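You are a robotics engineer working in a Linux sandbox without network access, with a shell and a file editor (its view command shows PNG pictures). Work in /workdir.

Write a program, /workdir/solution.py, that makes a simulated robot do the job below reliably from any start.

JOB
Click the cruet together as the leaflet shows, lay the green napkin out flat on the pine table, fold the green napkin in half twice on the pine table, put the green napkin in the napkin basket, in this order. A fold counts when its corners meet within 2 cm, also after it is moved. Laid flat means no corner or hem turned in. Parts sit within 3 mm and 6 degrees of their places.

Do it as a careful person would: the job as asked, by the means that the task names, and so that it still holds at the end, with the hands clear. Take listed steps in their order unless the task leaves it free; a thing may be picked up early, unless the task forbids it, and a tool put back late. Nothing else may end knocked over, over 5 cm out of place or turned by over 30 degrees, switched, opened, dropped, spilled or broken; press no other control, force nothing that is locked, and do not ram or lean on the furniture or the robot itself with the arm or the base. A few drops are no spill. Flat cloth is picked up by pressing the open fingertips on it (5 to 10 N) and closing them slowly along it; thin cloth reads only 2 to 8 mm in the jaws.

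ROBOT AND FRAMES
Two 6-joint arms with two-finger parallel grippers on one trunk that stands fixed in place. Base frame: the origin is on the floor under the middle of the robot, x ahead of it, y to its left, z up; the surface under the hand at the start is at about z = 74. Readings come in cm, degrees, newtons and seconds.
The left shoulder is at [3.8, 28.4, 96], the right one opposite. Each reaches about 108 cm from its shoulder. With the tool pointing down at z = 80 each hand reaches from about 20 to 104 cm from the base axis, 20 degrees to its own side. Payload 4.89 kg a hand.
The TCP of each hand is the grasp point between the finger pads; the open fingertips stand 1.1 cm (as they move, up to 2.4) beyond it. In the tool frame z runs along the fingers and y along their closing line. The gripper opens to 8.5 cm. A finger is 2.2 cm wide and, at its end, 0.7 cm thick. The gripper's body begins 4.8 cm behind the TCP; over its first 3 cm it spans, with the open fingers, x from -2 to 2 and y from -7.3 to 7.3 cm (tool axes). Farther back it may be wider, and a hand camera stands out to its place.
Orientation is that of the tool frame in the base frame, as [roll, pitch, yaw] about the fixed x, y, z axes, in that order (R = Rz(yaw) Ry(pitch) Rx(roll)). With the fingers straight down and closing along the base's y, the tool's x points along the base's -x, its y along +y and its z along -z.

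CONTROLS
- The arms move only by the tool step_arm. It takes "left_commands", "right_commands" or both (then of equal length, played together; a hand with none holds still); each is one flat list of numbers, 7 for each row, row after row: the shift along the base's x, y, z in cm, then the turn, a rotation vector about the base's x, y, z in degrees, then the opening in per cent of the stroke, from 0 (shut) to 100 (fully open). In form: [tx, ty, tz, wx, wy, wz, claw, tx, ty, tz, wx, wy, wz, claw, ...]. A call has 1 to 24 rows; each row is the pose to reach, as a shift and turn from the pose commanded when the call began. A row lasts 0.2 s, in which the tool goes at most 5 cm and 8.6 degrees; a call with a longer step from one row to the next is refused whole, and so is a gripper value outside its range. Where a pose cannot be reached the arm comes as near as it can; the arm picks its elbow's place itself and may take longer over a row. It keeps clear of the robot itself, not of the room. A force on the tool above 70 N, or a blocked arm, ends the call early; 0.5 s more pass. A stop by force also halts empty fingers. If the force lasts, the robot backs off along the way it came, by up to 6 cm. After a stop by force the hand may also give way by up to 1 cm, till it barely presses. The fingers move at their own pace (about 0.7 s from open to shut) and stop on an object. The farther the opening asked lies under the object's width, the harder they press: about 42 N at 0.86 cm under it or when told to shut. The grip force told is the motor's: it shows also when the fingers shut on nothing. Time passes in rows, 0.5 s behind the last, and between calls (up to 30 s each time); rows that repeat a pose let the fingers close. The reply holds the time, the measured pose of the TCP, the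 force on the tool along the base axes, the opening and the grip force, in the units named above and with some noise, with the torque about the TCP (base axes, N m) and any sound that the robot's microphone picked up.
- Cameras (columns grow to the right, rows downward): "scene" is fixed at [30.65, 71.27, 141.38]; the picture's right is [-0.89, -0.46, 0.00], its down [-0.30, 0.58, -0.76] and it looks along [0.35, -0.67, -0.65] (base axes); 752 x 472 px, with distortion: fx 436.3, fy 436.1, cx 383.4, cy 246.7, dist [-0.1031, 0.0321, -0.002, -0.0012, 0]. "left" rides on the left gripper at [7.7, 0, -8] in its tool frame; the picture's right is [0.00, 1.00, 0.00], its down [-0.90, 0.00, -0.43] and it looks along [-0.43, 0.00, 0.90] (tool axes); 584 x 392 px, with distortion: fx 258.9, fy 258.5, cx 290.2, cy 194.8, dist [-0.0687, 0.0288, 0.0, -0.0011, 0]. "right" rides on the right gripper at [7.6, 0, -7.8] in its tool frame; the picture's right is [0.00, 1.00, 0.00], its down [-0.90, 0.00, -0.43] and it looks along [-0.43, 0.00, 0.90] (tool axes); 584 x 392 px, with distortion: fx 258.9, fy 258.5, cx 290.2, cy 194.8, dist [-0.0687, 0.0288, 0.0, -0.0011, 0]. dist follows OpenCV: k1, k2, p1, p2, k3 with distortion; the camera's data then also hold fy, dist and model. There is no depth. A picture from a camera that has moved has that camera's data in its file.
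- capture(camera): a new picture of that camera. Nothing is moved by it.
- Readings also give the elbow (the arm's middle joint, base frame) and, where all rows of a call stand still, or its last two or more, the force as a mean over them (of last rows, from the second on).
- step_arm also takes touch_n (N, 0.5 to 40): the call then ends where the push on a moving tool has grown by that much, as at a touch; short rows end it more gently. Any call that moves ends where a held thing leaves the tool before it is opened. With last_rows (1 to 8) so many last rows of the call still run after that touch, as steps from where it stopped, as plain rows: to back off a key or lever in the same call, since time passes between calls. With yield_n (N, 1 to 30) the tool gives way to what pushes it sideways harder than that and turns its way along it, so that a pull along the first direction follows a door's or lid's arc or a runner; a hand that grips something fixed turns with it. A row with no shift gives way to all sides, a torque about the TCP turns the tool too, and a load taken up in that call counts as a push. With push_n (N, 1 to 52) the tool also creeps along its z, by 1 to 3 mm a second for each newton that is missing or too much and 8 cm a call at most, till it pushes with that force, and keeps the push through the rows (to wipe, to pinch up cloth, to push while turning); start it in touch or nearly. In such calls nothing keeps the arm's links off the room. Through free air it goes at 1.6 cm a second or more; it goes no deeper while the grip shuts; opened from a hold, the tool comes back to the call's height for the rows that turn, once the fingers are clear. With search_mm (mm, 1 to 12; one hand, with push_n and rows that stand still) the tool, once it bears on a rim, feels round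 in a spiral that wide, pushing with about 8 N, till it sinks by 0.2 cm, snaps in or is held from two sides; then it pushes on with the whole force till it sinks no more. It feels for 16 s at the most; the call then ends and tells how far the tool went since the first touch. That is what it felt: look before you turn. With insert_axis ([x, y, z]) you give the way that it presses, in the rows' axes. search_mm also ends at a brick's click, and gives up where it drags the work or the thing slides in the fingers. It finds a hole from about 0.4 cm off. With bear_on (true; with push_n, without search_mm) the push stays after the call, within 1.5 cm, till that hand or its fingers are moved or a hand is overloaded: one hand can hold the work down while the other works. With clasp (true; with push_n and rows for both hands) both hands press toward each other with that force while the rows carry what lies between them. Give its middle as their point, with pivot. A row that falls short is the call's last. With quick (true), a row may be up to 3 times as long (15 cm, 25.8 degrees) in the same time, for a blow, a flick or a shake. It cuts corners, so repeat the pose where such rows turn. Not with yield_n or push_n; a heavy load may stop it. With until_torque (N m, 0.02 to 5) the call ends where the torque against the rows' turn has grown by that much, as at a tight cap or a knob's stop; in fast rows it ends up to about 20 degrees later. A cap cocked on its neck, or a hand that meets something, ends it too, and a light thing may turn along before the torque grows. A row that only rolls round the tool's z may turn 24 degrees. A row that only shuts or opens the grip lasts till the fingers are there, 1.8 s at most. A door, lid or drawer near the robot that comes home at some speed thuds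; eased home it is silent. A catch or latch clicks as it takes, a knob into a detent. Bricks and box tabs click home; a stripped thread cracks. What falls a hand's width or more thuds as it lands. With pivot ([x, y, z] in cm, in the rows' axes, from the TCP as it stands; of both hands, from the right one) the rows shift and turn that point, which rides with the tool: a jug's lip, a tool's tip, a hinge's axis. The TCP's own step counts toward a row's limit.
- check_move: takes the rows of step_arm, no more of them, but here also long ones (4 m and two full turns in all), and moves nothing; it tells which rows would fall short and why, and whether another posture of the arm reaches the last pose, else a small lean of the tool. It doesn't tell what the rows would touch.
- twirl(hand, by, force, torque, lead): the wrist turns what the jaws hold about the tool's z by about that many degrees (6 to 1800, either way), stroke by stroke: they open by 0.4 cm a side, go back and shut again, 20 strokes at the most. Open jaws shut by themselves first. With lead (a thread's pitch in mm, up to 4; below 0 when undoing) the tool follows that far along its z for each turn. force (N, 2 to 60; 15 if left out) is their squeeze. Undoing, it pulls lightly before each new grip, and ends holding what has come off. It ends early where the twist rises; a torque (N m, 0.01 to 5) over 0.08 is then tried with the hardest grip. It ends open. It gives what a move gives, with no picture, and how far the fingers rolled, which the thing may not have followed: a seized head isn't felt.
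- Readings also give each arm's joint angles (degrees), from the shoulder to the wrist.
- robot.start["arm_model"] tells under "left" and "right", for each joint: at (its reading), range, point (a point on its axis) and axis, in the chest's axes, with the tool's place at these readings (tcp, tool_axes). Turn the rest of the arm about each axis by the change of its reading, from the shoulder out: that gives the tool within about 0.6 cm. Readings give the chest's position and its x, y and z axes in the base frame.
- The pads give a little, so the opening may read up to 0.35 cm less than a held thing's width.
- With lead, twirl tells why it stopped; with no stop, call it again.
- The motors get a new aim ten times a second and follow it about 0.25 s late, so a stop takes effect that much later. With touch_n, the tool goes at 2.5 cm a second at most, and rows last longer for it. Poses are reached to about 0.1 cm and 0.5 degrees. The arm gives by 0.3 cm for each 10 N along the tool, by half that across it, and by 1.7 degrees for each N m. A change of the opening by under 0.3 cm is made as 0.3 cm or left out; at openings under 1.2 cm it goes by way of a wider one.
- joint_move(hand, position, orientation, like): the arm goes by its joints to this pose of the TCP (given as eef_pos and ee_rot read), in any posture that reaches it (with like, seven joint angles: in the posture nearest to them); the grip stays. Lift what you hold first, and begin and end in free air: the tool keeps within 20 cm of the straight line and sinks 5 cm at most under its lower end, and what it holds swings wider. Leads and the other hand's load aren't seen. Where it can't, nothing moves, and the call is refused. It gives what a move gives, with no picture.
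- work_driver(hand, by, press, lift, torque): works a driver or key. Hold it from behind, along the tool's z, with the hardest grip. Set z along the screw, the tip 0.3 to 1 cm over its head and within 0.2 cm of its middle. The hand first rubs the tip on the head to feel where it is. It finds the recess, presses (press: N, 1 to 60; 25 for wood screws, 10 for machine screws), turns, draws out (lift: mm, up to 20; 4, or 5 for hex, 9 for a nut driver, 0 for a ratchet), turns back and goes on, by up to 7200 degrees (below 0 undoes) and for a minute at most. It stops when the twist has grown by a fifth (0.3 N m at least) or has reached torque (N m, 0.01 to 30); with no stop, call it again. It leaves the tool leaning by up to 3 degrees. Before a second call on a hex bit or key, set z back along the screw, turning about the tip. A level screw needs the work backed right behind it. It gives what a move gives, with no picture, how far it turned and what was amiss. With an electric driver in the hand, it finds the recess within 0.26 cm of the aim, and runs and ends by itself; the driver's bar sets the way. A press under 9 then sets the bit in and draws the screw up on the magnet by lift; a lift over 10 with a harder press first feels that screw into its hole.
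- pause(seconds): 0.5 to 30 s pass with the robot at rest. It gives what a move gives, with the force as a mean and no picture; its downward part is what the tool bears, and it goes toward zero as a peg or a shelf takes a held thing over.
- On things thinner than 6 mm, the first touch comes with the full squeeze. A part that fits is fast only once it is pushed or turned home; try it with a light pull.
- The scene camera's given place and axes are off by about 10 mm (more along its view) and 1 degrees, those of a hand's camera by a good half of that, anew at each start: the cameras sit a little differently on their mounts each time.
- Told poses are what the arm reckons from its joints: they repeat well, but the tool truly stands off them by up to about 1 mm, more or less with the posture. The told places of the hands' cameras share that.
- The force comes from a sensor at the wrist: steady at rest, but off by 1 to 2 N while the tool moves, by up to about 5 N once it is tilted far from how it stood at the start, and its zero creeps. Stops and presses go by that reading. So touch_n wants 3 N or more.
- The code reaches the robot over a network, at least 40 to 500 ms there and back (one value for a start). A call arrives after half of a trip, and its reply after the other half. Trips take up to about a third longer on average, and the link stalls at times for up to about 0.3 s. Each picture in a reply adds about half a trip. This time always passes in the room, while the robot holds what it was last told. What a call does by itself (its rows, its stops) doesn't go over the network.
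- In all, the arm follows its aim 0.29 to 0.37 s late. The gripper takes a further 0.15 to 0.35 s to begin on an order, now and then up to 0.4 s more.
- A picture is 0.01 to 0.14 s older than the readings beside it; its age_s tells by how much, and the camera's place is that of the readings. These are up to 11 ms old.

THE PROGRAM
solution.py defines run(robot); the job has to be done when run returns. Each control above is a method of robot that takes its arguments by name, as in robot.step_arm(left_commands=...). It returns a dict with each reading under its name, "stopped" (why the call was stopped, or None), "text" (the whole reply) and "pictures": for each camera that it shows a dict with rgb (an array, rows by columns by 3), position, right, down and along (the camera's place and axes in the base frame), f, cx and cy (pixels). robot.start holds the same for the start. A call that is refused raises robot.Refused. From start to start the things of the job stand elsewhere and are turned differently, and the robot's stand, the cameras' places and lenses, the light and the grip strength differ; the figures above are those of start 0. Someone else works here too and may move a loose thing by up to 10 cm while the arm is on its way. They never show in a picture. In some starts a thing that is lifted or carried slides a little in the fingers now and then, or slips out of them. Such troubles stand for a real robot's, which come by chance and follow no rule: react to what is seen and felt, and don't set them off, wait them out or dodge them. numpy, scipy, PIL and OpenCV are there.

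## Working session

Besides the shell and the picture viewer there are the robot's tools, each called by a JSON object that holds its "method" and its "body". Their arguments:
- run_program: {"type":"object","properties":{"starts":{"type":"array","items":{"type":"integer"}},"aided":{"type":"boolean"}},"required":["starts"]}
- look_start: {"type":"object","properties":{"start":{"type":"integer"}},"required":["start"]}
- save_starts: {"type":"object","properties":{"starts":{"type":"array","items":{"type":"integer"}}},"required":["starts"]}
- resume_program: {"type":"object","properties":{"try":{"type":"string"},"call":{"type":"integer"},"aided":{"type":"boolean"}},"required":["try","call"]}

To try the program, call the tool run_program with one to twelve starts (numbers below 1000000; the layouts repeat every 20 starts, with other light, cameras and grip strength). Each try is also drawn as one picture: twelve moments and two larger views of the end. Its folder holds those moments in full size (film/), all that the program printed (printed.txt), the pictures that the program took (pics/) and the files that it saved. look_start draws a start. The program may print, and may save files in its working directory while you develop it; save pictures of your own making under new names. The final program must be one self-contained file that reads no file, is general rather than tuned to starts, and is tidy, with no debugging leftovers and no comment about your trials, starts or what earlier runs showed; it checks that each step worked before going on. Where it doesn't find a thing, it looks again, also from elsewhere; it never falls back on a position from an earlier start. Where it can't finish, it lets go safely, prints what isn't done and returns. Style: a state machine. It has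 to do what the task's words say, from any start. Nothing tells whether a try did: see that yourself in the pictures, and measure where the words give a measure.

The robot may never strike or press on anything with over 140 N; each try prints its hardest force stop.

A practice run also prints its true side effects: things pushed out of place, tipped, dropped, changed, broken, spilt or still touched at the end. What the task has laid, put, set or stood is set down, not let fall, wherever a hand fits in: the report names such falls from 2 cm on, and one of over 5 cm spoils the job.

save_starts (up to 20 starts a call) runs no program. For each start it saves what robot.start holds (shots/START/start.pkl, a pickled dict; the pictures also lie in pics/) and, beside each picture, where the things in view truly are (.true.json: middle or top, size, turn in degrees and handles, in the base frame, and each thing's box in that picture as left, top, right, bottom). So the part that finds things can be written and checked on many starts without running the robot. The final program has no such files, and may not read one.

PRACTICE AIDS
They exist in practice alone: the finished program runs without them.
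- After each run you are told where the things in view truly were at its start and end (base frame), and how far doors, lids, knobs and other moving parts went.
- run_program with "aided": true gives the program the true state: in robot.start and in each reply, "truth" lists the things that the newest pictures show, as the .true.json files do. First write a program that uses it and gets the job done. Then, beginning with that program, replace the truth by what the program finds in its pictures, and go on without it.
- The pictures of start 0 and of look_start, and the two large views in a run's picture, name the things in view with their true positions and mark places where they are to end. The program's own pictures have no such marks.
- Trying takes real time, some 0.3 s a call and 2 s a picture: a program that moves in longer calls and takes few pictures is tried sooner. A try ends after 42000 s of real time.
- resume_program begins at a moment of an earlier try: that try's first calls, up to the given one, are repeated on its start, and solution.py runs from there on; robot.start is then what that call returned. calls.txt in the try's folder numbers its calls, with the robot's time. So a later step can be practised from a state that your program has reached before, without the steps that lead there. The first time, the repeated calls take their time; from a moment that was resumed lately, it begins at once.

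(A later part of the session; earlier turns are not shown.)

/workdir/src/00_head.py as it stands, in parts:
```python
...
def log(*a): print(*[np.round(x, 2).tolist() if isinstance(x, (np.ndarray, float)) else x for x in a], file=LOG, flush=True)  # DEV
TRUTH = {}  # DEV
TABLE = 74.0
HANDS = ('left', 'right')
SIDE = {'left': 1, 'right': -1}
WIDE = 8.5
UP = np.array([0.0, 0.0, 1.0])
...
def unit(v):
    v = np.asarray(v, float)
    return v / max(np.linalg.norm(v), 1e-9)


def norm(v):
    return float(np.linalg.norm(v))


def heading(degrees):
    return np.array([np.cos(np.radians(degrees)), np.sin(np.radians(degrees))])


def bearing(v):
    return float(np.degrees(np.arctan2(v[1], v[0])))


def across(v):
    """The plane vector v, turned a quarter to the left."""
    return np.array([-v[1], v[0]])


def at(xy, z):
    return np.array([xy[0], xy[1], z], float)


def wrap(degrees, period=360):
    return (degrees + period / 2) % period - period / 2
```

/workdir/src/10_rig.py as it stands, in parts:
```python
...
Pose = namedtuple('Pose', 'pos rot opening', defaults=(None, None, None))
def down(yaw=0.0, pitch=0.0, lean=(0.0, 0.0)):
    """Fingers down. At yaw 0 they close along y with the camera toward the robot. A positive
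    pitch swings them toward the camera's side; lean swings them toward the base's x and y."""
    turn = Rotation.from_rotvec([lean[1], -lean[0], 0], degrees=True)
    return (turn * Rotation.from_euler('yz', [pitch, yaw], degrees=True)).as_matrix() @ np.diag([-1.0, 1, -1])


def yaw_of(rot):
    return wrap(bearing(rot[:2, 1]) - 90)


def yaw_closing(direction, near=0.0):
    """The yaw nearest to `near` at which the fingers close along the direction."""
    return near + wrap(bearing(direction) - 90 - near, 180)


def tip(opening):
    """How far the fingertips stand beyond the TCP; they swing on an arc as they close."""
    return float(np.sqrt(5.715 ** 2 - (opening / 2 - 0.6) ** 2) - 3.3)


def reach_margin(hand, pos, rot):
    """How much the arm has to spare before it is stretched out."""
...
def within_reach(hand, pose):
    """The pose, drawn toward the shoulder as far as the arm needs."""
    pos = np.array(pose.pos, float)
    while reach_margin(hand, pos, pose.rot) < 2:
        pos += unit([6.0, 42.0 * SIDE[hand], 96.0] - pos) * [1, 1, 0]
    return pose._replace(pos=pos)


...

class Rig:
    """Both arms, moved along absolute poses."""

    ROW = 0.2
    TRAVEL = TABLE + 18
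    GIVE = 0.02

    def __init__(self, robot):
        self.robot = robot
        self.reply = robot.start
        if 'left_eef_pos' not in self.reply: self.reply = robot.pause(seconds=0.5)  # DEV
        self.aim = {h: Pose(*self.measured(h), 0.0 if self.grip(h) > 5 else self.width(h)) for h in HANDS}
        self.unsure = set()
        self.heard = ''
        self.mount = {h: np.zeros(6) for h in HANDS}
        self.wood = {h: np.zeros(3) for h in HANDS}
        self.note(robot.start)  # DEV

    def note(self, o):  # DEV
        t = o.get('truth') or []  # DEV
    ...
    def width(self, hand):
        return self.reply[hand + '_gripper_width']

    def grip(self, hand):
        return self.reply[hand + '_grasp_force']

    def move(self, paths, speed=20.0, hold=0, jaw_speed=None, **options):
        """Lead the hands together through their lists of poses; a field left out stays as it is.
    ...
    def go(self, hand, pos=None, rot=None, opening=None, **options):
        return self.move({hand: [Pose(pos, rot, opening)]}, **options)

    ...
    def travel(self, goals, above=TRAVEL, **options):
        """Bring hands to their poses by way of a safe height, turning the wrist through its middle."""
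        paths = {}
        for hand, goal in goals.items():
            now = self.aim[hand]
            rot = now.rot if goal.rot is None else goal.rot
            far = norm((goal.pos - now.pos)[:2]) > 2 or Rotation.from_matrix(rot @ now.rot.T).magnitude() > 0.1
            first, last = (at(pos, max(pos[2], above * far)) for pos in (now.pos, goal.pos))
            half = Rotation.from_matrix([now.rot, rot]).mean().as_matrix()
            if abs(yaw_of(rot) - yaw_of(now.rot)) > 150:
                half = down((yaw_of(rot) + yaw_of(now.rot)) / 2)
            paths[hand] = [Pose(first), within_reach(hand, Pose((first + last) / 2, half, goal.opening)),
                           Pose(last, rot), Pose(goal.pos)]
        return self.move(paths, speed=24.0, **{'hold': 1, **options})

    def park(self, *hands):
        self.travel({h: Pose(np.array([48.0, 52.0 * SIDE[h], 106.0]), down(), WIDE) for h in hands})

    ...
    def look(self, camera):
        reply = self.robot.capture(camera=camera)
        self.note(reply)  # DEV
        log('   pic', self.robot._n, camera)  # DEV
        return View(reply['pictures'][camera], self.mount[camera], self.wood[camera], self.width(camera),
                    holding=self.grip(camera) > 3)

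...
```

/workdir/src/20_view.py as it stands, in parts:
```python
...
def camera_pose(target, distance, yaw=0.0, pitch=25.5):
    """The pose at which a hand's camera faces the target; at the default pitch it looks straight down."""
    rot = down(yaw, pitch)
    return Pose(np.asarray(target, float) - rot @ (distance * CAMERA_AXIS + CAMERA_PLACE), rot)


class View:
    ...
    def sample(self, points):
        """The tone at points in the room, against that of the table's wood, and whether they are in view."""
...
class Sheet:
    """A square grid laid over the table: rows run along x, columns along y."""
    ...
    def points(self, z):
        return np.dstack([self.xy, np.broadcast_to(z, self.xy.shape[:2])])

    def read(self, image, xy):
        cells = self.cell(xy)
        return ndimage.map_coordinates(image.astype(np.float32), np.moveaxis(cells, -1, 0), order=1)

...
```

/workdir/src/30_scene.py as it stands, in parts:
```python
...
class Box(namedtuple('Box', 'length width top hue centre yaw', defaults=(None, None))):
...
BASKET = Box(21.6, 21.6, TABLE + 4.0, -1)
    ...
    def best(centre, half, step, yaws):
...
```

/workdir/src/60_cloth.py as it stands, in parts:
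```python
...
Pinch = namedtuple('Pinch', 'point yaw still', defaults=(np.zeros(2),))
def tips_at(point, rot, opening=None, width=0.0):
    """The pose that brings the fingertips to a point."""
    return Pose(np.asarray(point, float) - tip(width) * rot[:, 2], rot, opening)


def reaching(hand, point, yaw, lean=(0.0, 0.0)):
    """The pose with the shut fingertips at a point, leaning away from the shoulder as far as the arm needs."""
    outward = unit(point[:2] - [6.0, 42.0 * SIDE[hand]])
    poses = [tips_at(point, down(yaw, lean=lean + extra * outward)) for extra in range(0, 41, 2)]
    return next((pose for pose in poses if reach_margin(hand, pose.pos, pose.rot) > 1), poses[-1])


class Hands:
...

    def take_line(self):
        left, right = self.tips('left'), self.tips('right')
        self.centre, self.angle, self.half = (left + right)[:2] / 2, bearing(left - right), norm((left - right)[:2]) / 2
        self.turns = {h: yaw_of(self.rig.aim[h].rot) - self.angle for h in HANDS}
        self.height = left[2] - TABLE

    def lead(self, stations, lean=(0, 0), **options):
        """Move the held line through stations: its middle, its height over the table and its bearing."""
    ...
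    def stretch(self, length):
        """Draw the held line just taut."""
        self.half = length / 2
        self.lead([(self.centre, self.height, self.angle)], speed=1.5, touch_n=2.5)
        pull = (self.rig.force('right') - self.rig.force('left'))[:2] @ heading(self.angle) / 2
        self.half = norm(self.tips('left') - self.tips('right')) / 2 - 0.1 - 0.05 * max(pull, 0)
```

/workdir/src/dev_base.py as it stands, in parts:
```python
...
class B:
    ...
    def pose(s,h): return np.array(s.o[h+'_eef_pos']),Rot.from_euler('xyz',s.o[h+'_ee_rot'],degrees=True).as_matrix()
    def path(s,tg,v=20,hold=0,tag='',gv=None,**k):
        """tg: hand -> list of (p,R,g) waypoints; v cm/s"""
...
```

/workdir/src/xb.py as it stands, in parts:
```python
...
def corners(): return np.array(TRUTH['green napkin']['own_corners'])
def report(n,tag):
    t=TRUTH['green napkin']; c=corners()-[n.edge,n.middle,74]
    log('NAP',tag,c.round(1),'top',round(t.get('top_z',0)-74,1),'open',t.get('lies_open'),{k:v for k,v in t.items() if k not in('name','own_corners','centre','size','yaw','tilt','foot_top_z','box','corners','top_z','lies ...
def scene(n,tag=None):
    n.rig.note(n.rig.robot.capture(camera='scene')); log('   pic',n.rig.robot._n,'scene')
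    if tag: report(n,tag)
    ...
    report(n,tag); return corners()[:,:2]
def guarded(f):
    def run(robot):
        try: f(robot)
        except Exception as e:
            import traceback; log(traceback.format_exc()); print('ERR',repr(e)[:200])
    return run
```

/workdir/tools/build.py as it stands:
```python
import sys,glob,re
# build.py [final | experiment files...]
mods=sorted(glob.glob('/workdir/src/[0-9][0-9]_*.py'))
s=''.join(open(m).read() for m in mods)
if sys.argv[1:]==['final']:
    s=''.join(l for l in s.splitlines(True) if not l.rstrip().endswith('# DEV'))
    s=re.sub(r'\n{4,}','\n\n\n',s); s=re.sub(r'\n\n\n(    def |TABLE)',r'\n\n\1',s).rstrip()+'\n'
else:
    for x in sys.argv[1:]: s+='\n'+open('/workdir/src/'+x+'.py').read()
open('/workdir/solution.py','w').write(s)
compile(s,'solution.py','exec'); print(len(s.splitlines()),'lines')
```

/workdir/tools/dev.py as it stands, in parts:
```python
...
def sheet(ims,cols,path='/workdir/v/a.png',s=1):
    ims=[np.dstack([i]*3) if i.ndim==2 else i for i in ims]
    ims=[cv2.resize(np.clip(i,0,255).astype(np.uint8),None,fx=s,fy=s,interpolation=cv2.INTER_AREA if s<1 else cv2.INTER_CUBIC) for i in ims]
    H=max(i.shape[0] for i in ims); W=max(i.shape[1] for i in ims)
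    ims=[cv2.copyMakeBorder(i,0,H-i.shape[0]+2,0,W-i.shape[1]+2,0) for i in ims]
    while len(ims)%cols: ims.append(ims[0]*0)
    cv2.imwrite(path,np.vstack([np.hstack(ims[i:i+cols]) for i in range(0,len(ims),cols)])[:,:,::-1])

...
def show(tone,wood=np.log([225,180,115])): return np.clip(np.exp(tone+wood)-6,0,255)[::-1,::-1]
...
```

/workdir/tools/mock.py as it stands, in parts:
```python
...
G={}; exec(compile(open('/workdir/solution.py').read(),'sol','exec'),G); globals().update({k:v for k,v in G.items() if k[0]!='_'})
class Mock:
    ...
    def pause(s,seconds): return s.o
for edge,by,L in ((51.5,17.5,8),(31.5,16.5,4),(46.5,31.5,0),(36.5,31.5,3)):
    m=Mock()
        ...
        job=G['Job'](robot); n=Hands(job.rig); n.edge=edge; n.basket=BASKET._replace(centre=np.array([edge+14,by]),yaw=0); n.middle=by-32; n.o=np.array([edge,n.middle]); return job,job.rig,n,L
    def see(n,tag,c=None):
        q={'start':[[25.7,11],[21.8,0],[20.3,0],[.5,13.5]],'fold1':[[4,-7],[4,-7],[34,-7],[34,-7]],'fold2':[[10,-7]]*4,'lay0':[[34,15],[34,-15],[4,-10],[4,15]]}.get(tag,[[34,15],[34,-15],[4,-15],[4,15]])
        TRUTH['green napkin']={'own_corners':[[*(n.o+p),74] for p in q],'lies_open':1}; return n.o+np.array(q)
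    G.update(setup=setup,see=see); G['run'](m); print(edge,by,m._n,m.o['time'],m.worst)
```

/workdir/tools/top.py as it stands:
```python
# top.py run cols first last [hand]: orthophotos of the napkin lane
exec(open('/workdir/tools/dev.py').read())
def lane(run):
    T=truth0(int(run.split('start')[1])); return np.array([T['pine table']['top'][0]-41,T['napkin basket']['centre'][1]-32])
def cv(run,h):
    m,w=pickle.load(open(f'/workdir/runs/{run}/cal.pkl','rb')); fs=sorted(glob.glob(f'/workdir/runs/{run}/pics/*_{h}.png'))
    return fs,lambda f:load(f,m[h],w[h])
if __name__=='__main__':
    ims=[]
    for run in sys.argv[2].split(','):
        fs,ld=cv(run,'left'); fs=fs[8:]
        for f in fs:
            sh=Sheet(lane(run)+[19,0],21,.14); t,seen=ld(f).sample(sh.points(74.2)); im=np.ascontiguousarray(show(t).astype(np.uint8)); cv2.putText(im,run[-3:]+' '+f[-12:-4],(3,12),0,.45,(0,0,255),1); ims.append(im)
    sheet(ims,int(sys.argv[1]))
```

View /workdir/v/a.png

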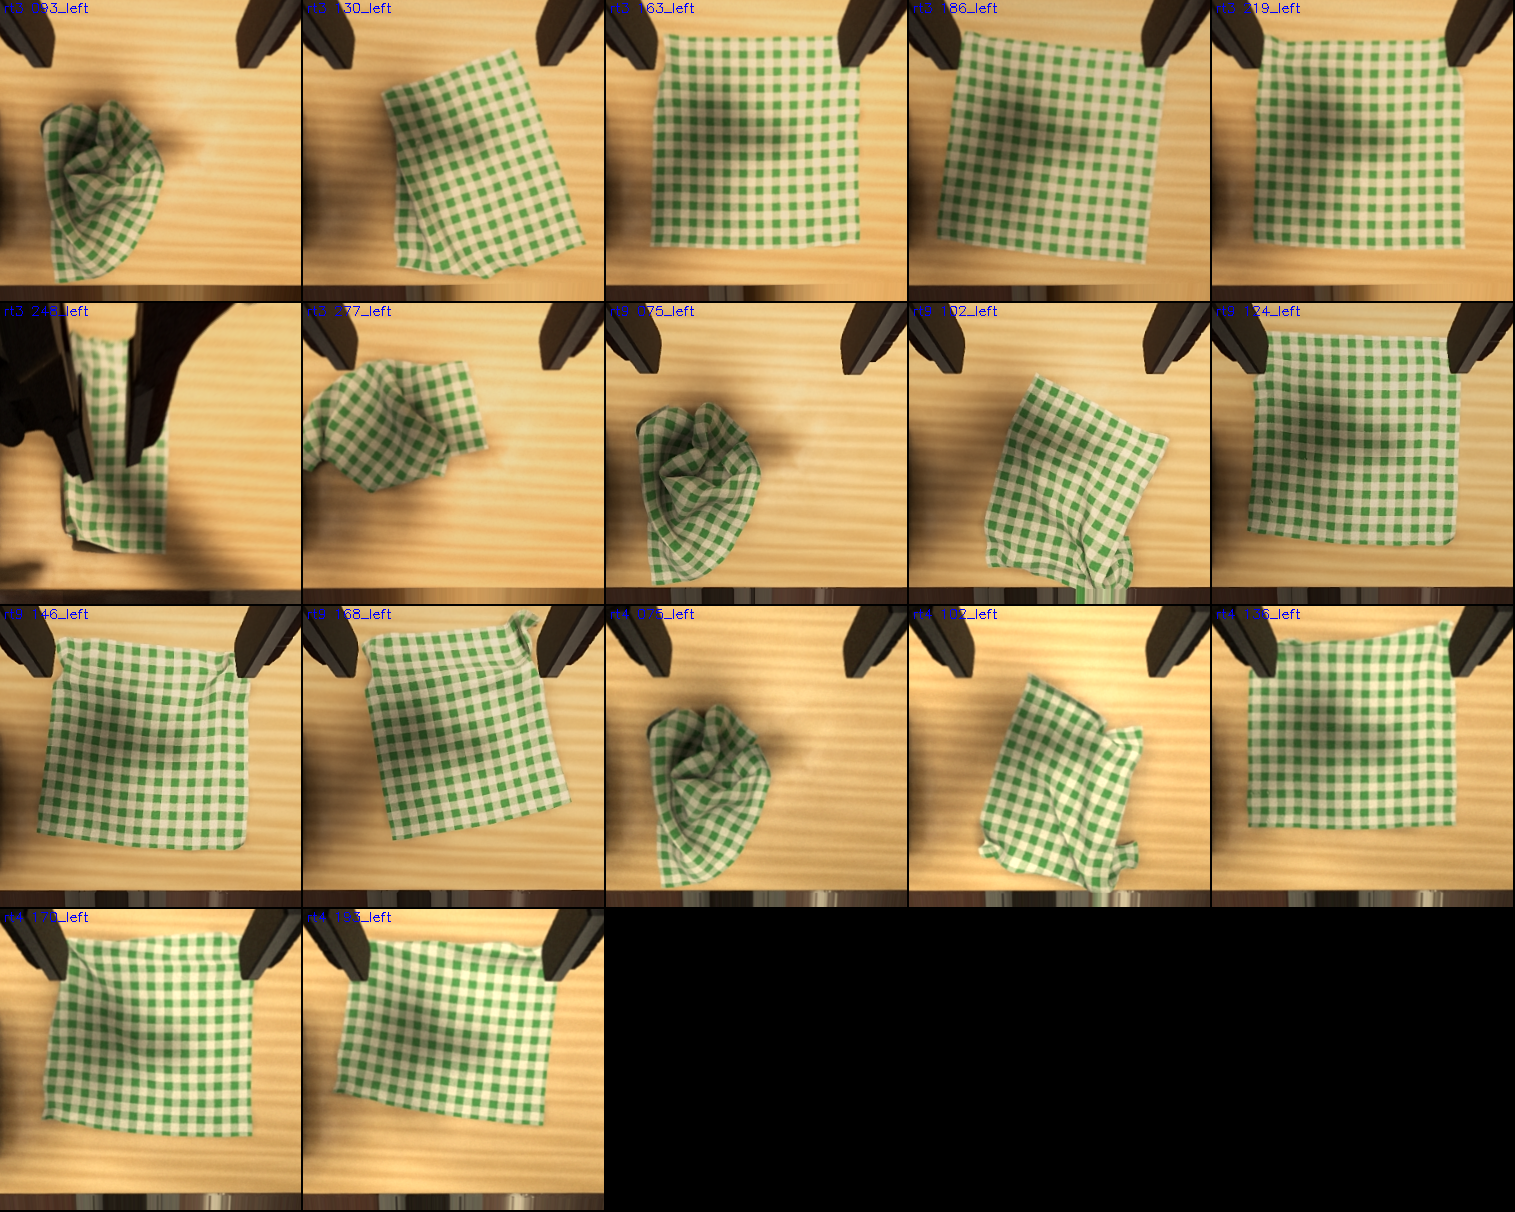

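```bash
cd /workdir && ls runs/015_start9/pics/*scene.png | xargs -n1 basename | tr '\n' ' '; python3 - <<'E'
import cv2,glob,numpy as np
ims=[]
for s,box,idx in ((3,(30,330,150,550),(3,4,7,8,9,10)),(9,(30,330,200,600),(3,5,7))):
    fs=sorted(glob.glob(f'runs/015_start{s}/pics/*_scene.png'))
    for i in idx:
        im=cv2.imread(fs[i])[box[0]:box[1],box[2]:box[3]].copy(); cv2.putText(im,f'{s} {fs[i][-13:]}',(4,14),0,.5,(255,255,0),1); ims.append(im)
cv2.imwrite('v/a.png',np.vstack([np.hstack(ims[i:i+3]) for i in (0,3,6)]))
E
```

```text
000_scene.png 091_scene.png 096_scene.png 116_scene.png 119_scene.png 138_scene.png 141_scene.png 160_scene.png 163_scene.png 
```

View /workdir/v/a.png

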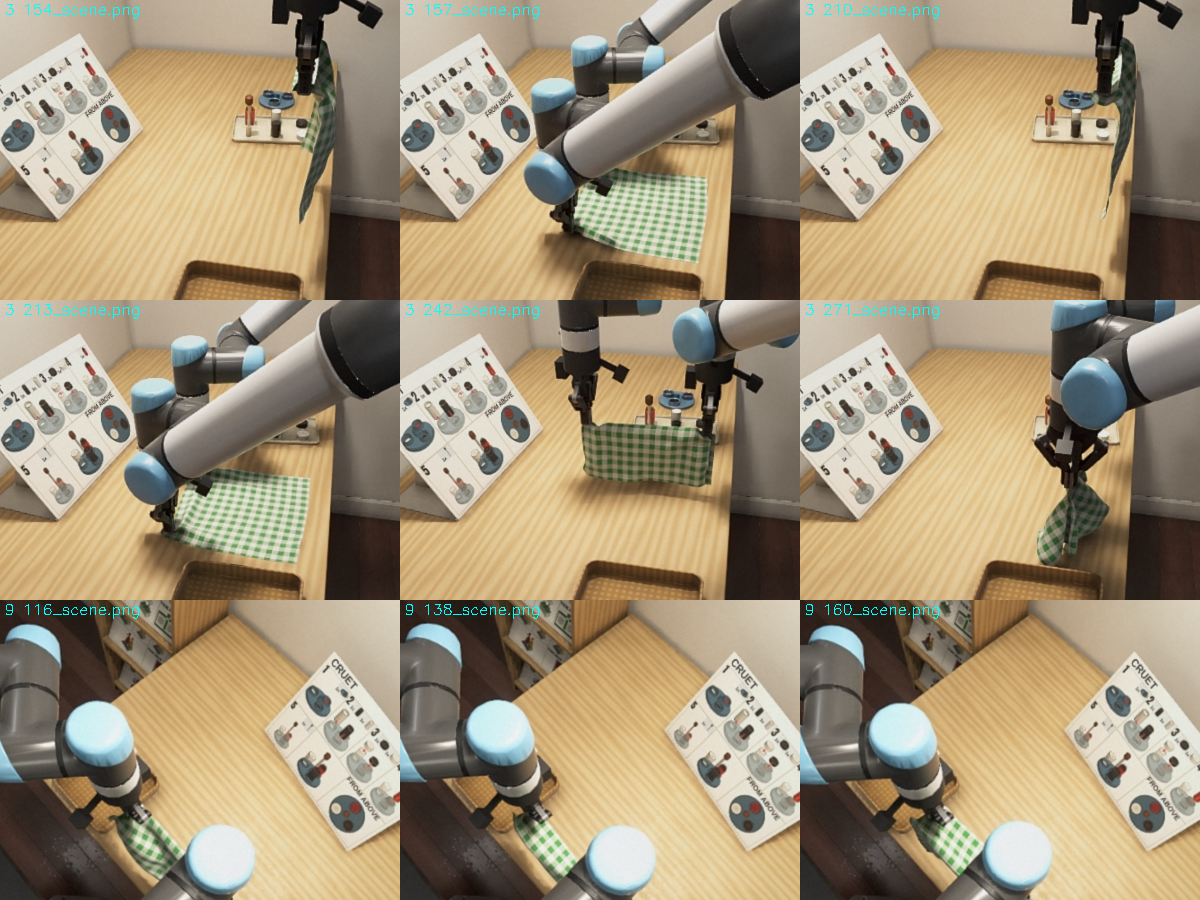

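```bash
cd /workdir && cat > tools/zoom.py <<'E'
__name__='x'; exec(open('/workdir/tools/top.py').read())
# zoom.py cols half run:picprefix:x:y ...
ims=[]
for a in sys.argv[3:]:
    run,pic,x,y=a.split(':'); run='%s_start%s'%tuple(run.split('.'))
    for h in HANDS:
        fs,ld=cv(run,h); f=min((f for f in fs if int(os.path.basename(f)[:3])>=int(pic)),default=fs[-1]); H=float(sys.argv[2])
        sh=Sheet(lane(run)+[float(x),float(y)],H,H/90); t,seen=ld(f).sample(sh.points(74.2)); im=np.ascontiguousarray(show(t).astype(np.uint8)); cv2.putText(im,run[-2:]+' '+os.path.basename(f)[:5],(3,12),0,.4,(0,0,255),1); ims.append(im)
sheet(ims,int(sys.argv[1]))
E
python3 tools/zoom.py 8 6 015.9:124:9:-11 015.9:124:33:-12 015.9:124:33:12 015.3:163:33:12 015.3:163:33:-12 015.3:186:33:11 015.3:219:33:12 015.3:219:33:-12 015.4:136:33:12 015.4:136:34:-12 015.4:170:11:12 015.4:170:10:-12
```

```text
(no output)
```

View /workdir/v/a.png

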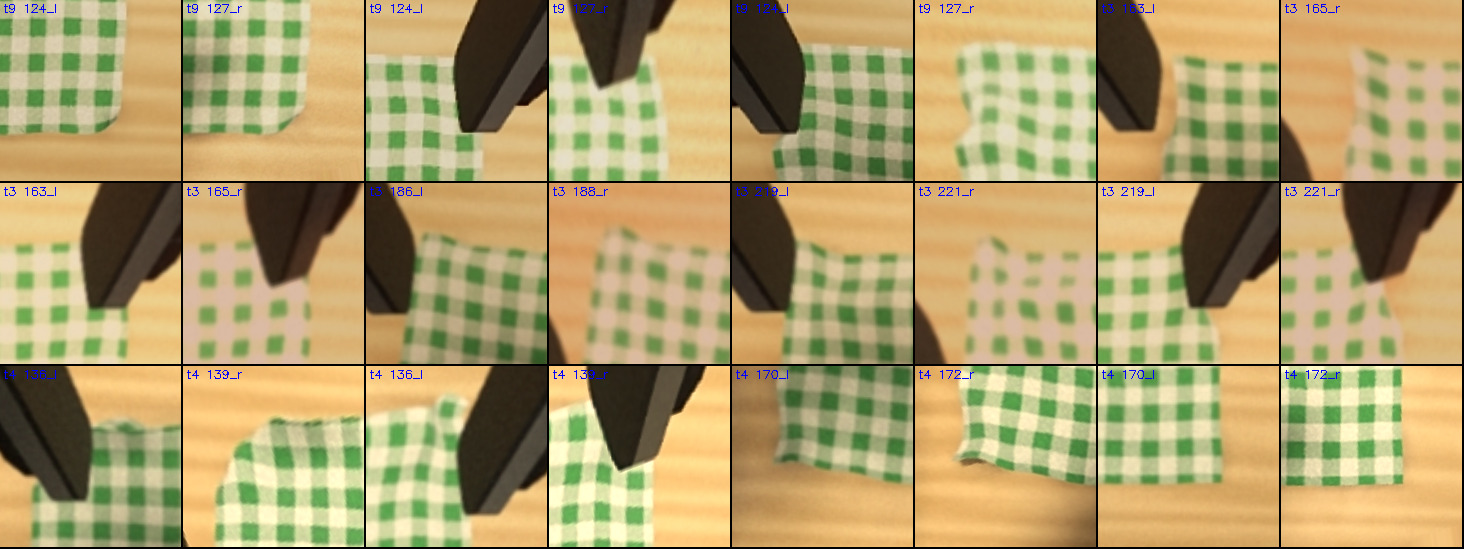

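```bash
cd /workdir && for s in 3 4; do grep -B5 -E "PINCH 0.*: 0.0[,}]" runs/015_start$s/log.txt | cut -c1-150 | sed -n '8,34p' | grep -v w3.3; done; grep -B6 -A12 'LOST' runs/015_start3/log.txt | cut -c1-150 | head -9
```

```text
#113 t=204.2 l [66.28, -8.01, 76.58] F[2.3, -0.6, 7.2] w1.04 g19.7 r [45.61, -15.61, 76.6] F[-2.1, -1.2, 8.7] w0.32 g0.1 push_n  
#114 t=206.0 l [66.28, -8.01, 76.58] F[2.5, -0.5, 8.1] w1.04 g19.5 r [45.62, -15.6, 76.59] F[0.3, -0.4, 2.9] w0.0 g24.7   
#115 t=207.1 l [66.15, -7.97, 77.12] F[-0.1, -0.1, 0.1] w0.35 g1.1 r [45.64, -15.59, 77.06] F[-0.9, 0.2, 0.0] w0.0 g24.5  stopped in row 2 (right hand
PINCH 0 {'left': 0.35, 'right': 0.0}
--
#164 t=308.5 l [70.58, 9.93, 76.58] F[-0.4, -0.2, 7.3] w0.72 g5.1 r [68.16, -10.94, 76.61] F[-0.4, -0.5, 5.7] w0.55 g0.0 push_n  
#165 t=314.5 l [70.58, 9.93, 76.58] F[-0.3, -0.4, 7.0] w0.72 g5.9 r [68.14, -10.95, 76.58] F[0.2, 0.1, 6.8] w0.0 g20.7   
#166 t=316.4 l [70.42, 10.0, 77.14] F[0.4, -0.3, 0.2] w0.17 g29.2 r [68.08, -10.86, 77.25] F[-0.4, -0.5, 0.2] w0.0 g21.3   
PINCH 0 {'left': 0.17, 'right': 0.0}
--
#194 t=372.4 l [43.76, 0.97, 76.55] F[-0.4, 0.2, 7.5] w0.49 g0.1 r [70.05, 1.09, 76.61] F[-0.4, -1.2, 6.5] w0.49 g2.3 push_n  
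#195 t=374.1 l [43.73, 0.92, 76.55] F[0.6, 0.6, 7.4] w0.17 g30.0 r [70.08, 1.09, 76.58] F[-2.2, -0.9, 6.8] w0.0 g24.4   
#196 t=375.3 l [43.72, 0.92, 77.27] F[0.2, -0.1, -0.1] w0.17 g29.6 r [70.08, 1.08, 77.22] F[-0.7, -0.2, 0.0] w0.0 g24.0   
PINCH 0 {'left': 0.17, 'right': 0.0}
--
#220 t=418.3 l [57.08, 12.85, 76.58] F[0.8, -1.1, 8.5] w3.45 g0.7 r [56.91, 1.34, 76.71] F[-2.6, -1.3, 9.0] w3.48 g1.8 push_n  
#221 t=425.5 l [57.17, 12.85, 76.61] F[1.2, 0.5, 6.6] w0.61 g0.2 r [56.89, 1.34, 76.73] F[-2.0, -1.1, 7.0] w0.61 g0.7 push_n  
#222 t=427.1 l [57.12, 12.85, 76.55] F[1.4, -1.3, 6.4] w0.0 g23.0 r [56.87, 1.34, 76.68] F[-1.6, -1.0, 3.9] w0.0 g19.0   
#223 t=429.3 l [56.94, 12.86, 77.14] F[0.1, -0.3, -0.1] w0.0 g22.8 r [57.01, 1.33, 77.26] F[-0.7, -0.2, 0.6] w0.0 g18.7   
PINCH 0 {'left': 0.0, 'right': 0.0}
#118 t=227.6 l [67.77, -20.01, 76.56] F[-0.2, 1.2, 8.6] w3.43 g0.8 r [42.08, -20.06, 76.41] F[-1.5, -0.9, 6.5] w3.4 g1.0 push_n  
#119 t=229.9 l [67.77, -18.66, 76.67] F[0.5, -2.4, 8.8] w0.57 g4.8 r [42.02, -18.73, 76.55] F[-0.5, -0.2, 1.7] w0.59 g0.0 push_n  
#120 t=236.0 l [67.77, -18.66, 76.67] F[0.3, -2.7, 9.5] w0.57 g5.2 r [41.97, -18.7, 76.51] F[0.3, -0.3, 0.6] w0.0 g26.6   
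#121 t=237.1 l [67.68, -18.62, 77.12] F[0.8, 0.5, -0.4] w0.16 g26.4 r [42.05, -18.69, 77.1] F[-0.4, 0.2, -0.1] w0.0 g26.8  stopped in row 2 (right han
PINCH 0 {'left': 0.16, 'right': 0.0}
PINCH 0 {'left': 0.17, 'right': 0.12}
#146 t=271.3 l [44.38, 10.47, 110.09] F[0.2, -0.3, 0.1] w0.17 g29.4 r [44.49, -9.27, 110.18] F[-0.8, -0.3, 0.7] w0.09 g29.5   
#147 t=273.4 l [44.41, 11.84, 110.26] F[0.3, -2.0, 0.1] w0.17 g29.6 r [44.44, -10.7, 110.09] F[-0.9, 2.0, 1.0] w0.03 g29.7 touch_n stopped in row 7 (r
half 11.07
   pic 148 scene
NAP hang [[7.1, -12.2, 4.6], [8.7, 15.4, 7.1], [9.7, 11.3, 33.8], [11.1, -12.1, 30.7]] top 34.5 open 0.11 {}
LOST
#149 t=277.6 l [32.48, 11.74, 81.32] F[0.0, -0.1, 0.0] w0.17 g30.2 r [32.55, -10.42, 81.42] F[-1.2, 0.0, 0.4] w0.03 g29.0   
#150 t=282.3 l [69.61, 11.73, 77.7] F[-0.5, -0.2, 1.7] w0.17 g29.4 r [69.51, -10.41, 77.38] F[-1.1, -0.5, 0.4] w0.0 g21.4  stopped in row 17 (right ha
```

```bash
cd /workdir && python3 - <<'E'
p='src/10_rig.py'; s=open(p).read()
s=s.replace('''class Rig:
''','''def hand_gap(left, right):
    """The least gap between the two hands at these poses; each hand is taken as a cluster of balls."""
    clusters = []
    for pos, rot, opening in (left, right):
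        half = opening / 2
        jaw = np.array([(0, half + 0.4, 1.0, 1.2), (0, half + 1.2, -1.5, 1.5),
                        (0, max(4.4, half + 1.2), -4.5, 2.0), (0, max(4.4, half + 1.2), -7.5, 2.0)])
        body = [(0, 0, -9, 4.2), (0, 0, -14, 4.4), (0, 0, -19, 4.5), (0, 0, -24, 5.5), (8.3, 0, -9.3, 2.8), (5, 0, -11, 2)]
        balls = np.vstack([jaw, jaw * [1, -1, 1, 1], body])
        clusters.append((pos + balls[:, :3] @ rot.T, balls[:, 3]))
    (a, radii_a), (b, radii_b) = clusters
    return float((np.linalg.norm(a[:, None] - b, axis=-1) - radii_a[:, None] - radii_b).min())


class Rig:
''')
s=s.replace('''        self.heard = ''
        for first in''','''        self.heard = ''
        gaps = [hand_gap(*(row.get(h, self.aim[h]) for h in HANDS)) for row in [self.aim] + rows]
        if min(gaps) < min(0, gaps[0] - 0.1):
            log('TOO CLOSE', min(gaps), [p.pos for p in rows[-1].values()])  # DEV
            return 'the hands would meet'
        for first in''')
s=s.replace('''            paths[hand] = [Pose(first), within_reach(hand, Pose((first + last) / 2, half, goal.opening)),
                           Pose(last, rot), Pose(goal.pos)]''','''            way = Pose(first, now.rot), Pose((first + last) / 2, half, goal.opening), Pose(last, rot)
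            paths[hand] = [within_reach(hand, pose) if far else pose for pose in way] + [Pose(goal.pos)]''')
s=s.replace("    while reach_margin(hand, pos, pose.rot) < 2:","    while reach_margin(hand, pos, pose.rot) < 1.5:")
open(p,'w').write(s)

p='src/60_cloth.py'; s=open(p).read()
old=s[s.index("def reaching("):s.index("    def take_line")]
new='''def reaching(hand, point, yaw, lean=(0.0, 0.0), opening=None, level=False):
    """The pose with the fingertips at a point, leaning away from the shoulder as far as the arm needs.
    With level, it leans only so that both fingertips stay equally high."""
    outward = unit(point[:2] - [6.0, 42.0 * SIDE[hand]])
    if level:
        outward = heading(yaw) * np.sign(heading(yaw) @ outward)
    poses = [tips_at(point, down(yaw, lean=lean + extra * outward), opening, opening or 0.0) for extra in range(0, 41, 2)]
    return next((pose for pose in poses if reach_margin(hand, pose.pos, pose.rot) > 1.5), poses[-1])


def pinch_poses(pinches, height, opening):
    return {h: reaching(h, at(p.point, height), p.yaw, opening=opening, level=True) for h, p in pinches.items()}


class Hands:
    """Pinches cloth and carries it by the line between the two hands."""

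    SPAN = 4.5

    def __init__(self, rig):
        self.rig = rig

    def holds(self, hand):
        return 0.025 < self.rig.width(hand) < 1.6 and self.rig.grip(hand) > 10

    def tips(self, hand):
        pos, rot, opening = self.rig.aim[hand]
        return pos + tip(opening) * rot[:, 2]

    def come_down(self, pinches, opening, floor=TABLE):
        """Bring the fingertips to just over their points, the hands closing in from both sides."""
        rig = self.rig
        if max(norm(self.tips(h)[:2] - p.point) for h, p in pinches.items()) > 6:
            apart = {h: p._replace(point=p.point + 7 * unit(p.point - np.mean([q.point for q in pinches.values()], 0)))
                     for h, p in pinches.items()}
            rig.travel({h: within_reach(h, tips_at(at(p.point, floor + 10), down(p.yaw), opening)) for h, p in apart.items()},
                       above=floor + 12, hold=0)
        high, low = (pinch_poses(pinches, floor + z, opening) for z in (6, 0.7))
        return rig.move({h: [high[h], high[h], low[h]] for h in pinches}, speed=14, hold=1)

    def pinch(self, pinches, span=SPAN, force=7, floor=TABLE):
        """Press the open fingertips on the cloth and close them along it. Returns the hands that hold it."""
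        rig = self.rig
        if self.come_down(pinches, span, floor):
            return []
        rig.move({h: [Pose()] for h in pinches}, hold=2, push_n=force)
        rig.move({h: [Pose(rig.aim[h].pos + at(p.still * (span - 0.55) / 2, 0), None, 0.55)] for h, p in pinches.items()},
                 jaw_speed=3.6, push_n=force)
        rig.move({h: [Pose(opening=0.0)] for h in pinches}, hold=1)
        rig.move({h: [Pose(rig.pos(h) + 0.8 * UP)] for h in pinches}, speed=5, hold=2)
        return [h for h in pinches if self.holds(h)]

    def set_down(self, hands, force):
        rig = self.rig
        rig.move({h: [reaching(h, at(self.tips(h), TABLE + 0.4), yaw_of(rig.aim[h].rot), level=True)] for h in hands}, speed=6)
        if force:
            rig.move({h: [Pose()] for h in hands}, hold=1, push_n=force)

    def rise(self, hands, height=8):
        rig = self.rig
        rig.move({h: [Pose(rig.pos(h) - height * rig.aim[h].rot[:, 2])] for h in hands}, speed=12)

    def unpinch(self, stills, span=SPAN, force=4):
        """Set the fingertips down and open them along the cloth, which draws the pinched ridge flat."""
        rig = self.rig
        self.set_down(stills, force)
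        rig.move({h: [Pose(rig.aim[h].pos - at(still * span / 2, 0), None, span)] for h, still in stills.items()},
                 jaw_speed=3.6, hold=2, **({'push_n': force} if force else {}))
        self.rise(stills)

'''
open(p,'w').write(s.replace(old,new))
p='src/xb.py'; s=open(p).read()
old=s[s.index("def see("):s.index("def guarded")]
new='''def see(n,tag,c=None):
    r=n.rig; c=n.o+[20,0] if c is None else c
    r.travel({h:within_reach(h,camera_pose(at(c+[2,12*SIDE[h]],74),42,0,5))._replace(opening=WIDE) for h in HANDS}); r.look('left'); r.look('right')
    report(n,tag); return corners()[:,:2]
'''
open(p,'w').write(s.replace(old,new))
E
cat > src/x11.py <<'E'
X=np.array([1.,0]); Y=np.array([0,1.]); Z2=np.zeros(2)
def flips(ps,span):
    hs=list(ps); best=None
    for f in product((0,180,-180),repeat=len(hs)):
        q={h:ps[h]._replace(yaw=ps[h].yaw+d) for h,d in zip(hs,f)}
        if max(abs(p.yaw) for p in q.values())>140: continue
        g=hand_gap(*pinch_poses(q,74,span).values()) if len(hs)==2 else 9
        sc=min(g,3)*50-sum(abs(p.yaw) for p in q.values())
        if best is None or sc>best[0]: best=(sc,q,g)
    return best[1]
def grab(n,ps,span,force=7):
    todo=dict(ps)
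    for t in range(3):
        ok=n.pinch(todo,span=span+.5*t,force=force); log('PINCH',t,span,{h:n.rig.width(h) for h in todo})
        todo={h:p for h,p in todo.items() if h not in ok}
        if not todo:
            if len(ps)==2: n.take_line()
            return True
        n.rig.move({h:[Pose(opening=span)] for h in todo}); n.rise(todo,4)
    n.unpinch({h:Z2 for h in ps},force=0); return False
def lay(n,way,rel,span,slack=1.0):
    o=n.o; n.half-=slack; r=n.rig
    t0=dict(n.turns)
    n.lead([(n.centre,3,n.angle),(n.centre,20,n.angle)],speed=18)
    n.turns={h:t if abs(t+90)<100 else t for h,t in n.turns.items()}
    n.lead([(o+(8 if way>0 else 20)*X,32,90)],speed=18,hold=2)
    n.stretch(29); log('half',n.half,[r.width(h) for h in HANDS]); scene(n,'hang')
    if way>0: n.lead([(o+4*X,30,90),(o+14*X,16,90),(o+28*X,3,90),(o+35*X,1,90)],speed=12)
    else:
        n.lead([(o+41*X,31,90)],lean=(20,0),hold=3)
        n.lead([(o+38*X,27,90)],lean=(15,0),speed=12)
        n.lead([(o+26*X,12,90),(o+14*X,3,90),(o+5*X,1,90)],speed=12)
    if rel=='slide':
        n.set_down(HANDS,10)
        for h in HANDS:
            p=r.aim[h].pos
            r.go(h,p+at(SIDE[h]*Y,0),opening=2.0,hold=2,push_n=3); r.go(h,r.aim[h].pos+at(6*SIDE[h]*Y,0),speed=5,push_n=3)
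            if h=='left':
                r.move({h:[Pose(r.pos(h)+2.5*UP),Pose(at(p,r.pos(h)[2]+2.5),None,0.0),Pose(at(p,r.pos(h)[2]+.7))]},speed=10,hold=1); r.go(h,hold=1,push_n=10)
        n.rise(HANDS)
    else: n.unpinch({h:-SIDE[h]*Y for h in HANDS},span=span,force=4 if rel=='press' else 0)
def fit(c):
    m=np.median(c,0)*0+c.mean(0); w=np.ones(4)
    sg=np.sign(across(c[1]-c[0])@(c[2]-c[1])); q=np.array([heading(sg*90*i)*21.2 for i in range(4)]); z=c@[1,1j]; q=q@[1,1j]
    for _ in range(20):
        zm,qm=w@z/w.sum(),w@q/w.sum(); R=(w*(z-zm)*np.conj(q-qm)).sum(); R/=abs(R); f=zm+R*(q-qm); e=abs(f-z); w=1/(.3+e)**2
    return np.column_stack([f.real,f.imag]),e
def iron(n,corner,mid,force):
    r=n.rig; d=unit(corner-mid); h='left' if d[1]>0 else 'right'; g='right' if h=='left' else 'left'; yaw=yaw_closing(d)
    ps=flips({h:Pinch(corner-8*d,yaw),g:Pinch(corner-27*d,yaw)},0); ps={k:ps[k] for k in HANDS}
    if n.come_down(ps,0.0): return
    r.go(g,hold=1,push_n=12); r.go(h,hold=1,push_n=force); r.go(h,r.aim[h].pos+at(9.5*d,0),speed=5,push_n=force); n.rise(HANDS)
def fold(n,a,b,d,L,span,lean,force=7,need=0):
    yaw=yaw_closing(d); ps=flips({'left':Pinch(a,yaw),'right':Pinch(b,yaw)},span)
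    if not grab(n,ps,span,force): return False
    c,an=n.centre,n.angle
    n.lead([(c,L+1,an)],speed=10); n.lead([(c-8*d,L+1,an)],speed=10,hold=3); scene(n,'lifted')
    put(n,c-8*d,d,L,lean); return True
def put(n,c,d,L,lean,z=0):
    an=n.angle
    n.lead([(c+5*d,z+.8*L,an)],speed=10); n.lead([(c+(L+2)*d,z+1.5,an),(c+(L+3)*d,z+1,an)],lean=-lean*d,speed=10,hold=1); scene(n,'put')
    n.rig.move({h:[Pose(opening=1.6)] for h in HANDS},hold=2); n.rise(HANDS,6)
@guarded
def run(robot):
    job,r,n,L=setup(robot); var={3:0,5:1,9:2,14:3,15:4,0:5,4:6,8:7}[L]
    rel=('slide','press','slide','open','slide','press','slide','open')[var]; span=(4.5,4.5,4.5,4.5,3.6,5.5,5.5,3.6)[var]; anch=(1,1,0,0,1,1,0,0)[var]
    c=see(n,'start'); c4=c[3]
    if var in (3,6):
        r.park('right')
        if not grab(n,{'left':Pinch(c4+[2.6,-2.0],-37+90-90)},4.5): return
        yaw=-37; r.move({'left':[reaching('left',at(p,74+z),yaw) for p,z in ((c4+[8,-3],12),(n.o+[16,4],44),(n.o+[34,4],42))]},hold=4); scene(n,'hang')
        r.move({'left':[reaching('left',at(p,74+z),yaw) for p,z in ((n.o+[30,4],32),(n.o+[14,4],8),(n.o+[3,4],1))]},speed=12); n.unpinch({'left':Z2},force=0)
    else:
        B,yb=(((11.5,-12.5),66),((15,-13.3),85))[var%2]
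        if not grab(n,flips({'left':Pinch(c4+[1.9,-2.9],13),'right':Pinch(c4+B,yb)},4.5),4.5): return
        n.turns={'left':-100,'right':-70}
        lay(n,-1,'open',4.5,1.5)
    lays=irons=0
    while True:
        c=see(n,f'lay{lays}.{irons}'); m=c.mean(0); f,e=fit(c); z=corners()[:,2]-74; op=TRUTH['green napkin']['lies_open']; log('ERR',e)
        bad=(e>.8)|(z>.45)
        if op>.985 and not bad.any(): break
        if op>.88 and e.max()<5 and bad.any() and irons<2:
            irons+=1
            for i in np.where(bad)[0]: log('IRON',i); iron(n,f[i],f.mean(0),(3,2,5,3)[var%4])
            continue
        if lays>=3 or (op>.95 and lays>=2): break
        lays+=1; irons=0; best=None
        for i in range(4):
            a,b=c[i],c[(i+1)%4]; out=unit(across(b-a)); out=out if out@((a+b)/2-m)>0 else -out
            sc=min(norm(b-a),29.5)+1.*out[0]
            if best is None or sc>best[0]: best=(sc,a,b,out)
        _,a,b,out=best; way=1 if out[0]>-.5 else -1
        if (a-b)@across(out)*way<0: a,b=b,a
        u=unit(a-b); turn=wrap(bearing(out)-(0 if way>0 else 180)); log('HEM',a-n.o,b-n.o,way,turn); k=span/2+.9
        if not grab(n,{'left':Pinch(a-k*u-1.3*out,turn,-u*anch),'right':Pinch(b+k*u-1.3*out,turn,u*anch)},span): return
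        lay(n,way,rel,span)
    if op<.85: return
    mids=[(f[i]+f[i-1])/2 for i in range(4)]; mids.sort(key=lambda p:p[0]); a,b=mids[0],mids[-1]; u=unit(b-a)
    lean=(0,-15,0,20)[var%4]
    if not fold(n,a+1.6*u,b-1.6*u,across(u),15,(4.5,3.6)[var//4],lean): return
    c=see(n,'fold1'); c=c[np.argsort(c[:,0])]; near,far=c[:2].mean(0),c[2:].mean(0); u=unit(far-near); v=across(u)
    log('GAP1',norm(c[0]-c[1]),norm(c[2]-c[3])); mid=(near+far)/2; top=(c@v).max()-mid@v
    sp,fo=((4.5,7),(6.5,7),(4.5,15),(6.5,15),(8,10),(5.5,25),(5.5,4),(5.5,10))[var]
    if not fold(n,mid+14*v,mid+(top+1.6)*v,u,15,sp,0,fo): return
    c=see(n,'fold2'); g=max(norm(p-q) for p in c for q in c); log('GAP2',g)
    if g>8: return
    k=c.mean(0)
    if not grab(n,flips({'left':Pinch(k+11*u+14*v,yaw_closing(u)),'right':Pinch(k+11*u+2.2*v,yaw_closing(u))},sp),sp,fo): return
    bc=n.basket.centre
    n.lead([(n.centre-5*u,9,n.angle),(n.centre-12*u,21,n.angle),(bc-9*X,21,90)],speed=12,hold=3); scene(n,'over')
    n.lead([(bc-8*X,16,90)],speed=8,hold=2); put(n,bc-10*X,X,13,0,.5)
    c=see(n,'basket',bc); log('GAP3',max(norm(p-q) for p in c for q in c),c-bc)
E
python3 tools/build.py xb x11
python3 - <<'E'
p='/workdir/tools/mock.py'; s=open(p).read()
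s=s[:s.index("for edge,by,L")]+'''
os.system('rm -f log.txt'); 
for edge,by,L in ((51.5,17.5,8),(31.5,22.5,4),(46.5,32,0),(36.5,32.5,3),(36.5,16.3,9),(36.5,30.5,14)):
    m=Mock(); G['LOG']=open('log.txt','w')
    def setup(robot):
        job=G['Job'](robot); n=Hands(job.rig); n.edge=edge; n.basket=BASKET._replace(centre=np.array([edge+14,by]),yaw=0); n.middle=by-32; n.o=np.array([edge,n.middle]); return job,job.rig,n,L
    def see(n,tag,c=None,real=globals()['see']):
        q={'start':[[25.7,11],[21.8,0],[20.3,0],[.5,13.5]],'fold1':[[5,-5],[5,-5],[35,-5],[35,-5]],'fold2':[[10,-5]]*4,'lay0.0':[[30,3],[20,-10],[8,-9],[3,10]],'lay1.0':[[35,13],[35,-12],[6,-13],[5,15]],'lay1.1':[[35,15],[35,-15],[6,-13],[7,13]]}.get(tag,[[35,15],[35,-15],[5,-15],[5,15]])
        TRUTH['green napkin']={'own_corners':[[*(n.o+p),74] for p in q],'lies_open':.6 if tag=='lay0.0' else 1}; return real(n,tag,c)
    G.update(setup=setup,see=see); G['run'](m); print(edge,by,m._n,m.o['time'],m.worst); os.system("grep -E -B1 'CLOSE|Error|fell' log.txt | cut -c1-170; tail -1 log.txt | cut -c1-20")
'''
open(p,'w').write(s)
E
python3 tools/mock.py
```

```text
1273 lines
GAP3 42.43 [[21.0, -
GAP3 42.43 [[21.0, -
GAP3 42.43 [[21.0, -
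PINCH 0 4.5 {'left': 0.15, 'right': 0.15}
TOO CLOSE -1.76 [array([39.96066017, 10.03933983, 96.38341667]), array([47.43933983,  2.56066017, 96.38341667])]
TOO CLOSE -1.85 [array([ 56.5       ,   5.7882251 , 108.38341667]), array([ 56.5       ,  -4.7882251 , 108.38341667])]
GAP3 42.43 [[21.0, -
PINCH 0 4.5 {'left': 0.15, 'right': 0.15}
TOO CLOSE -1.76 [array([39.96066017, -6.16066017, 96.38341667]), array([ 47.43933983, -13.63933983,  96.38341667])]
TOO CLOSE -1.85 [array([ 56.5       , -10.4117749 , 108.38341667]), array([ 56.5       , -20.9882251 , 108.38341667])]
GAP3 42.43 [[21.0, -
GAP3 42.43 [[21.0, -
51.5 17.5 128 210.4 {(90, 'right'): (0.1, [85.0, -2.0, 83.0])}
31.5 22.5 130 212.2 {}
46.5 32 130 214.8 {}
36.5 32.5 135 235.5 {}
36.5 16.3 135 234.1 {}
36.5 30.5 124 205.2 {}
```

```bash
cd /workdir && sed -i "s/        n.turns={'left':-100,'right':-70}//; s/o=n.o; n.half-=slack;/o=n.o; n.half=min(n.half,max(n.half-slack,6.8));/" src/x11.py && python3 tools/build.py xb x11 && python3 tools/mock.py
```

```text
1273 lines
GAP3 42.43 [[21.0, -
GAP3 42.43 [[21.0, -
GAP3 42.43 [[21.0, -
GAP3 42.43 [[21.0, -
GAP3 42.43 [[21.0, -
GAP3 42.43 [[21.0, -
51.5 17.5 128 210.2 {(90, 'right'): (0.1, [85.0, -2.0, 83.0])}
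31.5 22.5 130 212.2 {}
46.5 32 130 214.6 {}
36.5 32.5 134 219.8 {}
36.5 16.3 134 218.4 {}
36.5 30.5 124 205.2 {}
```

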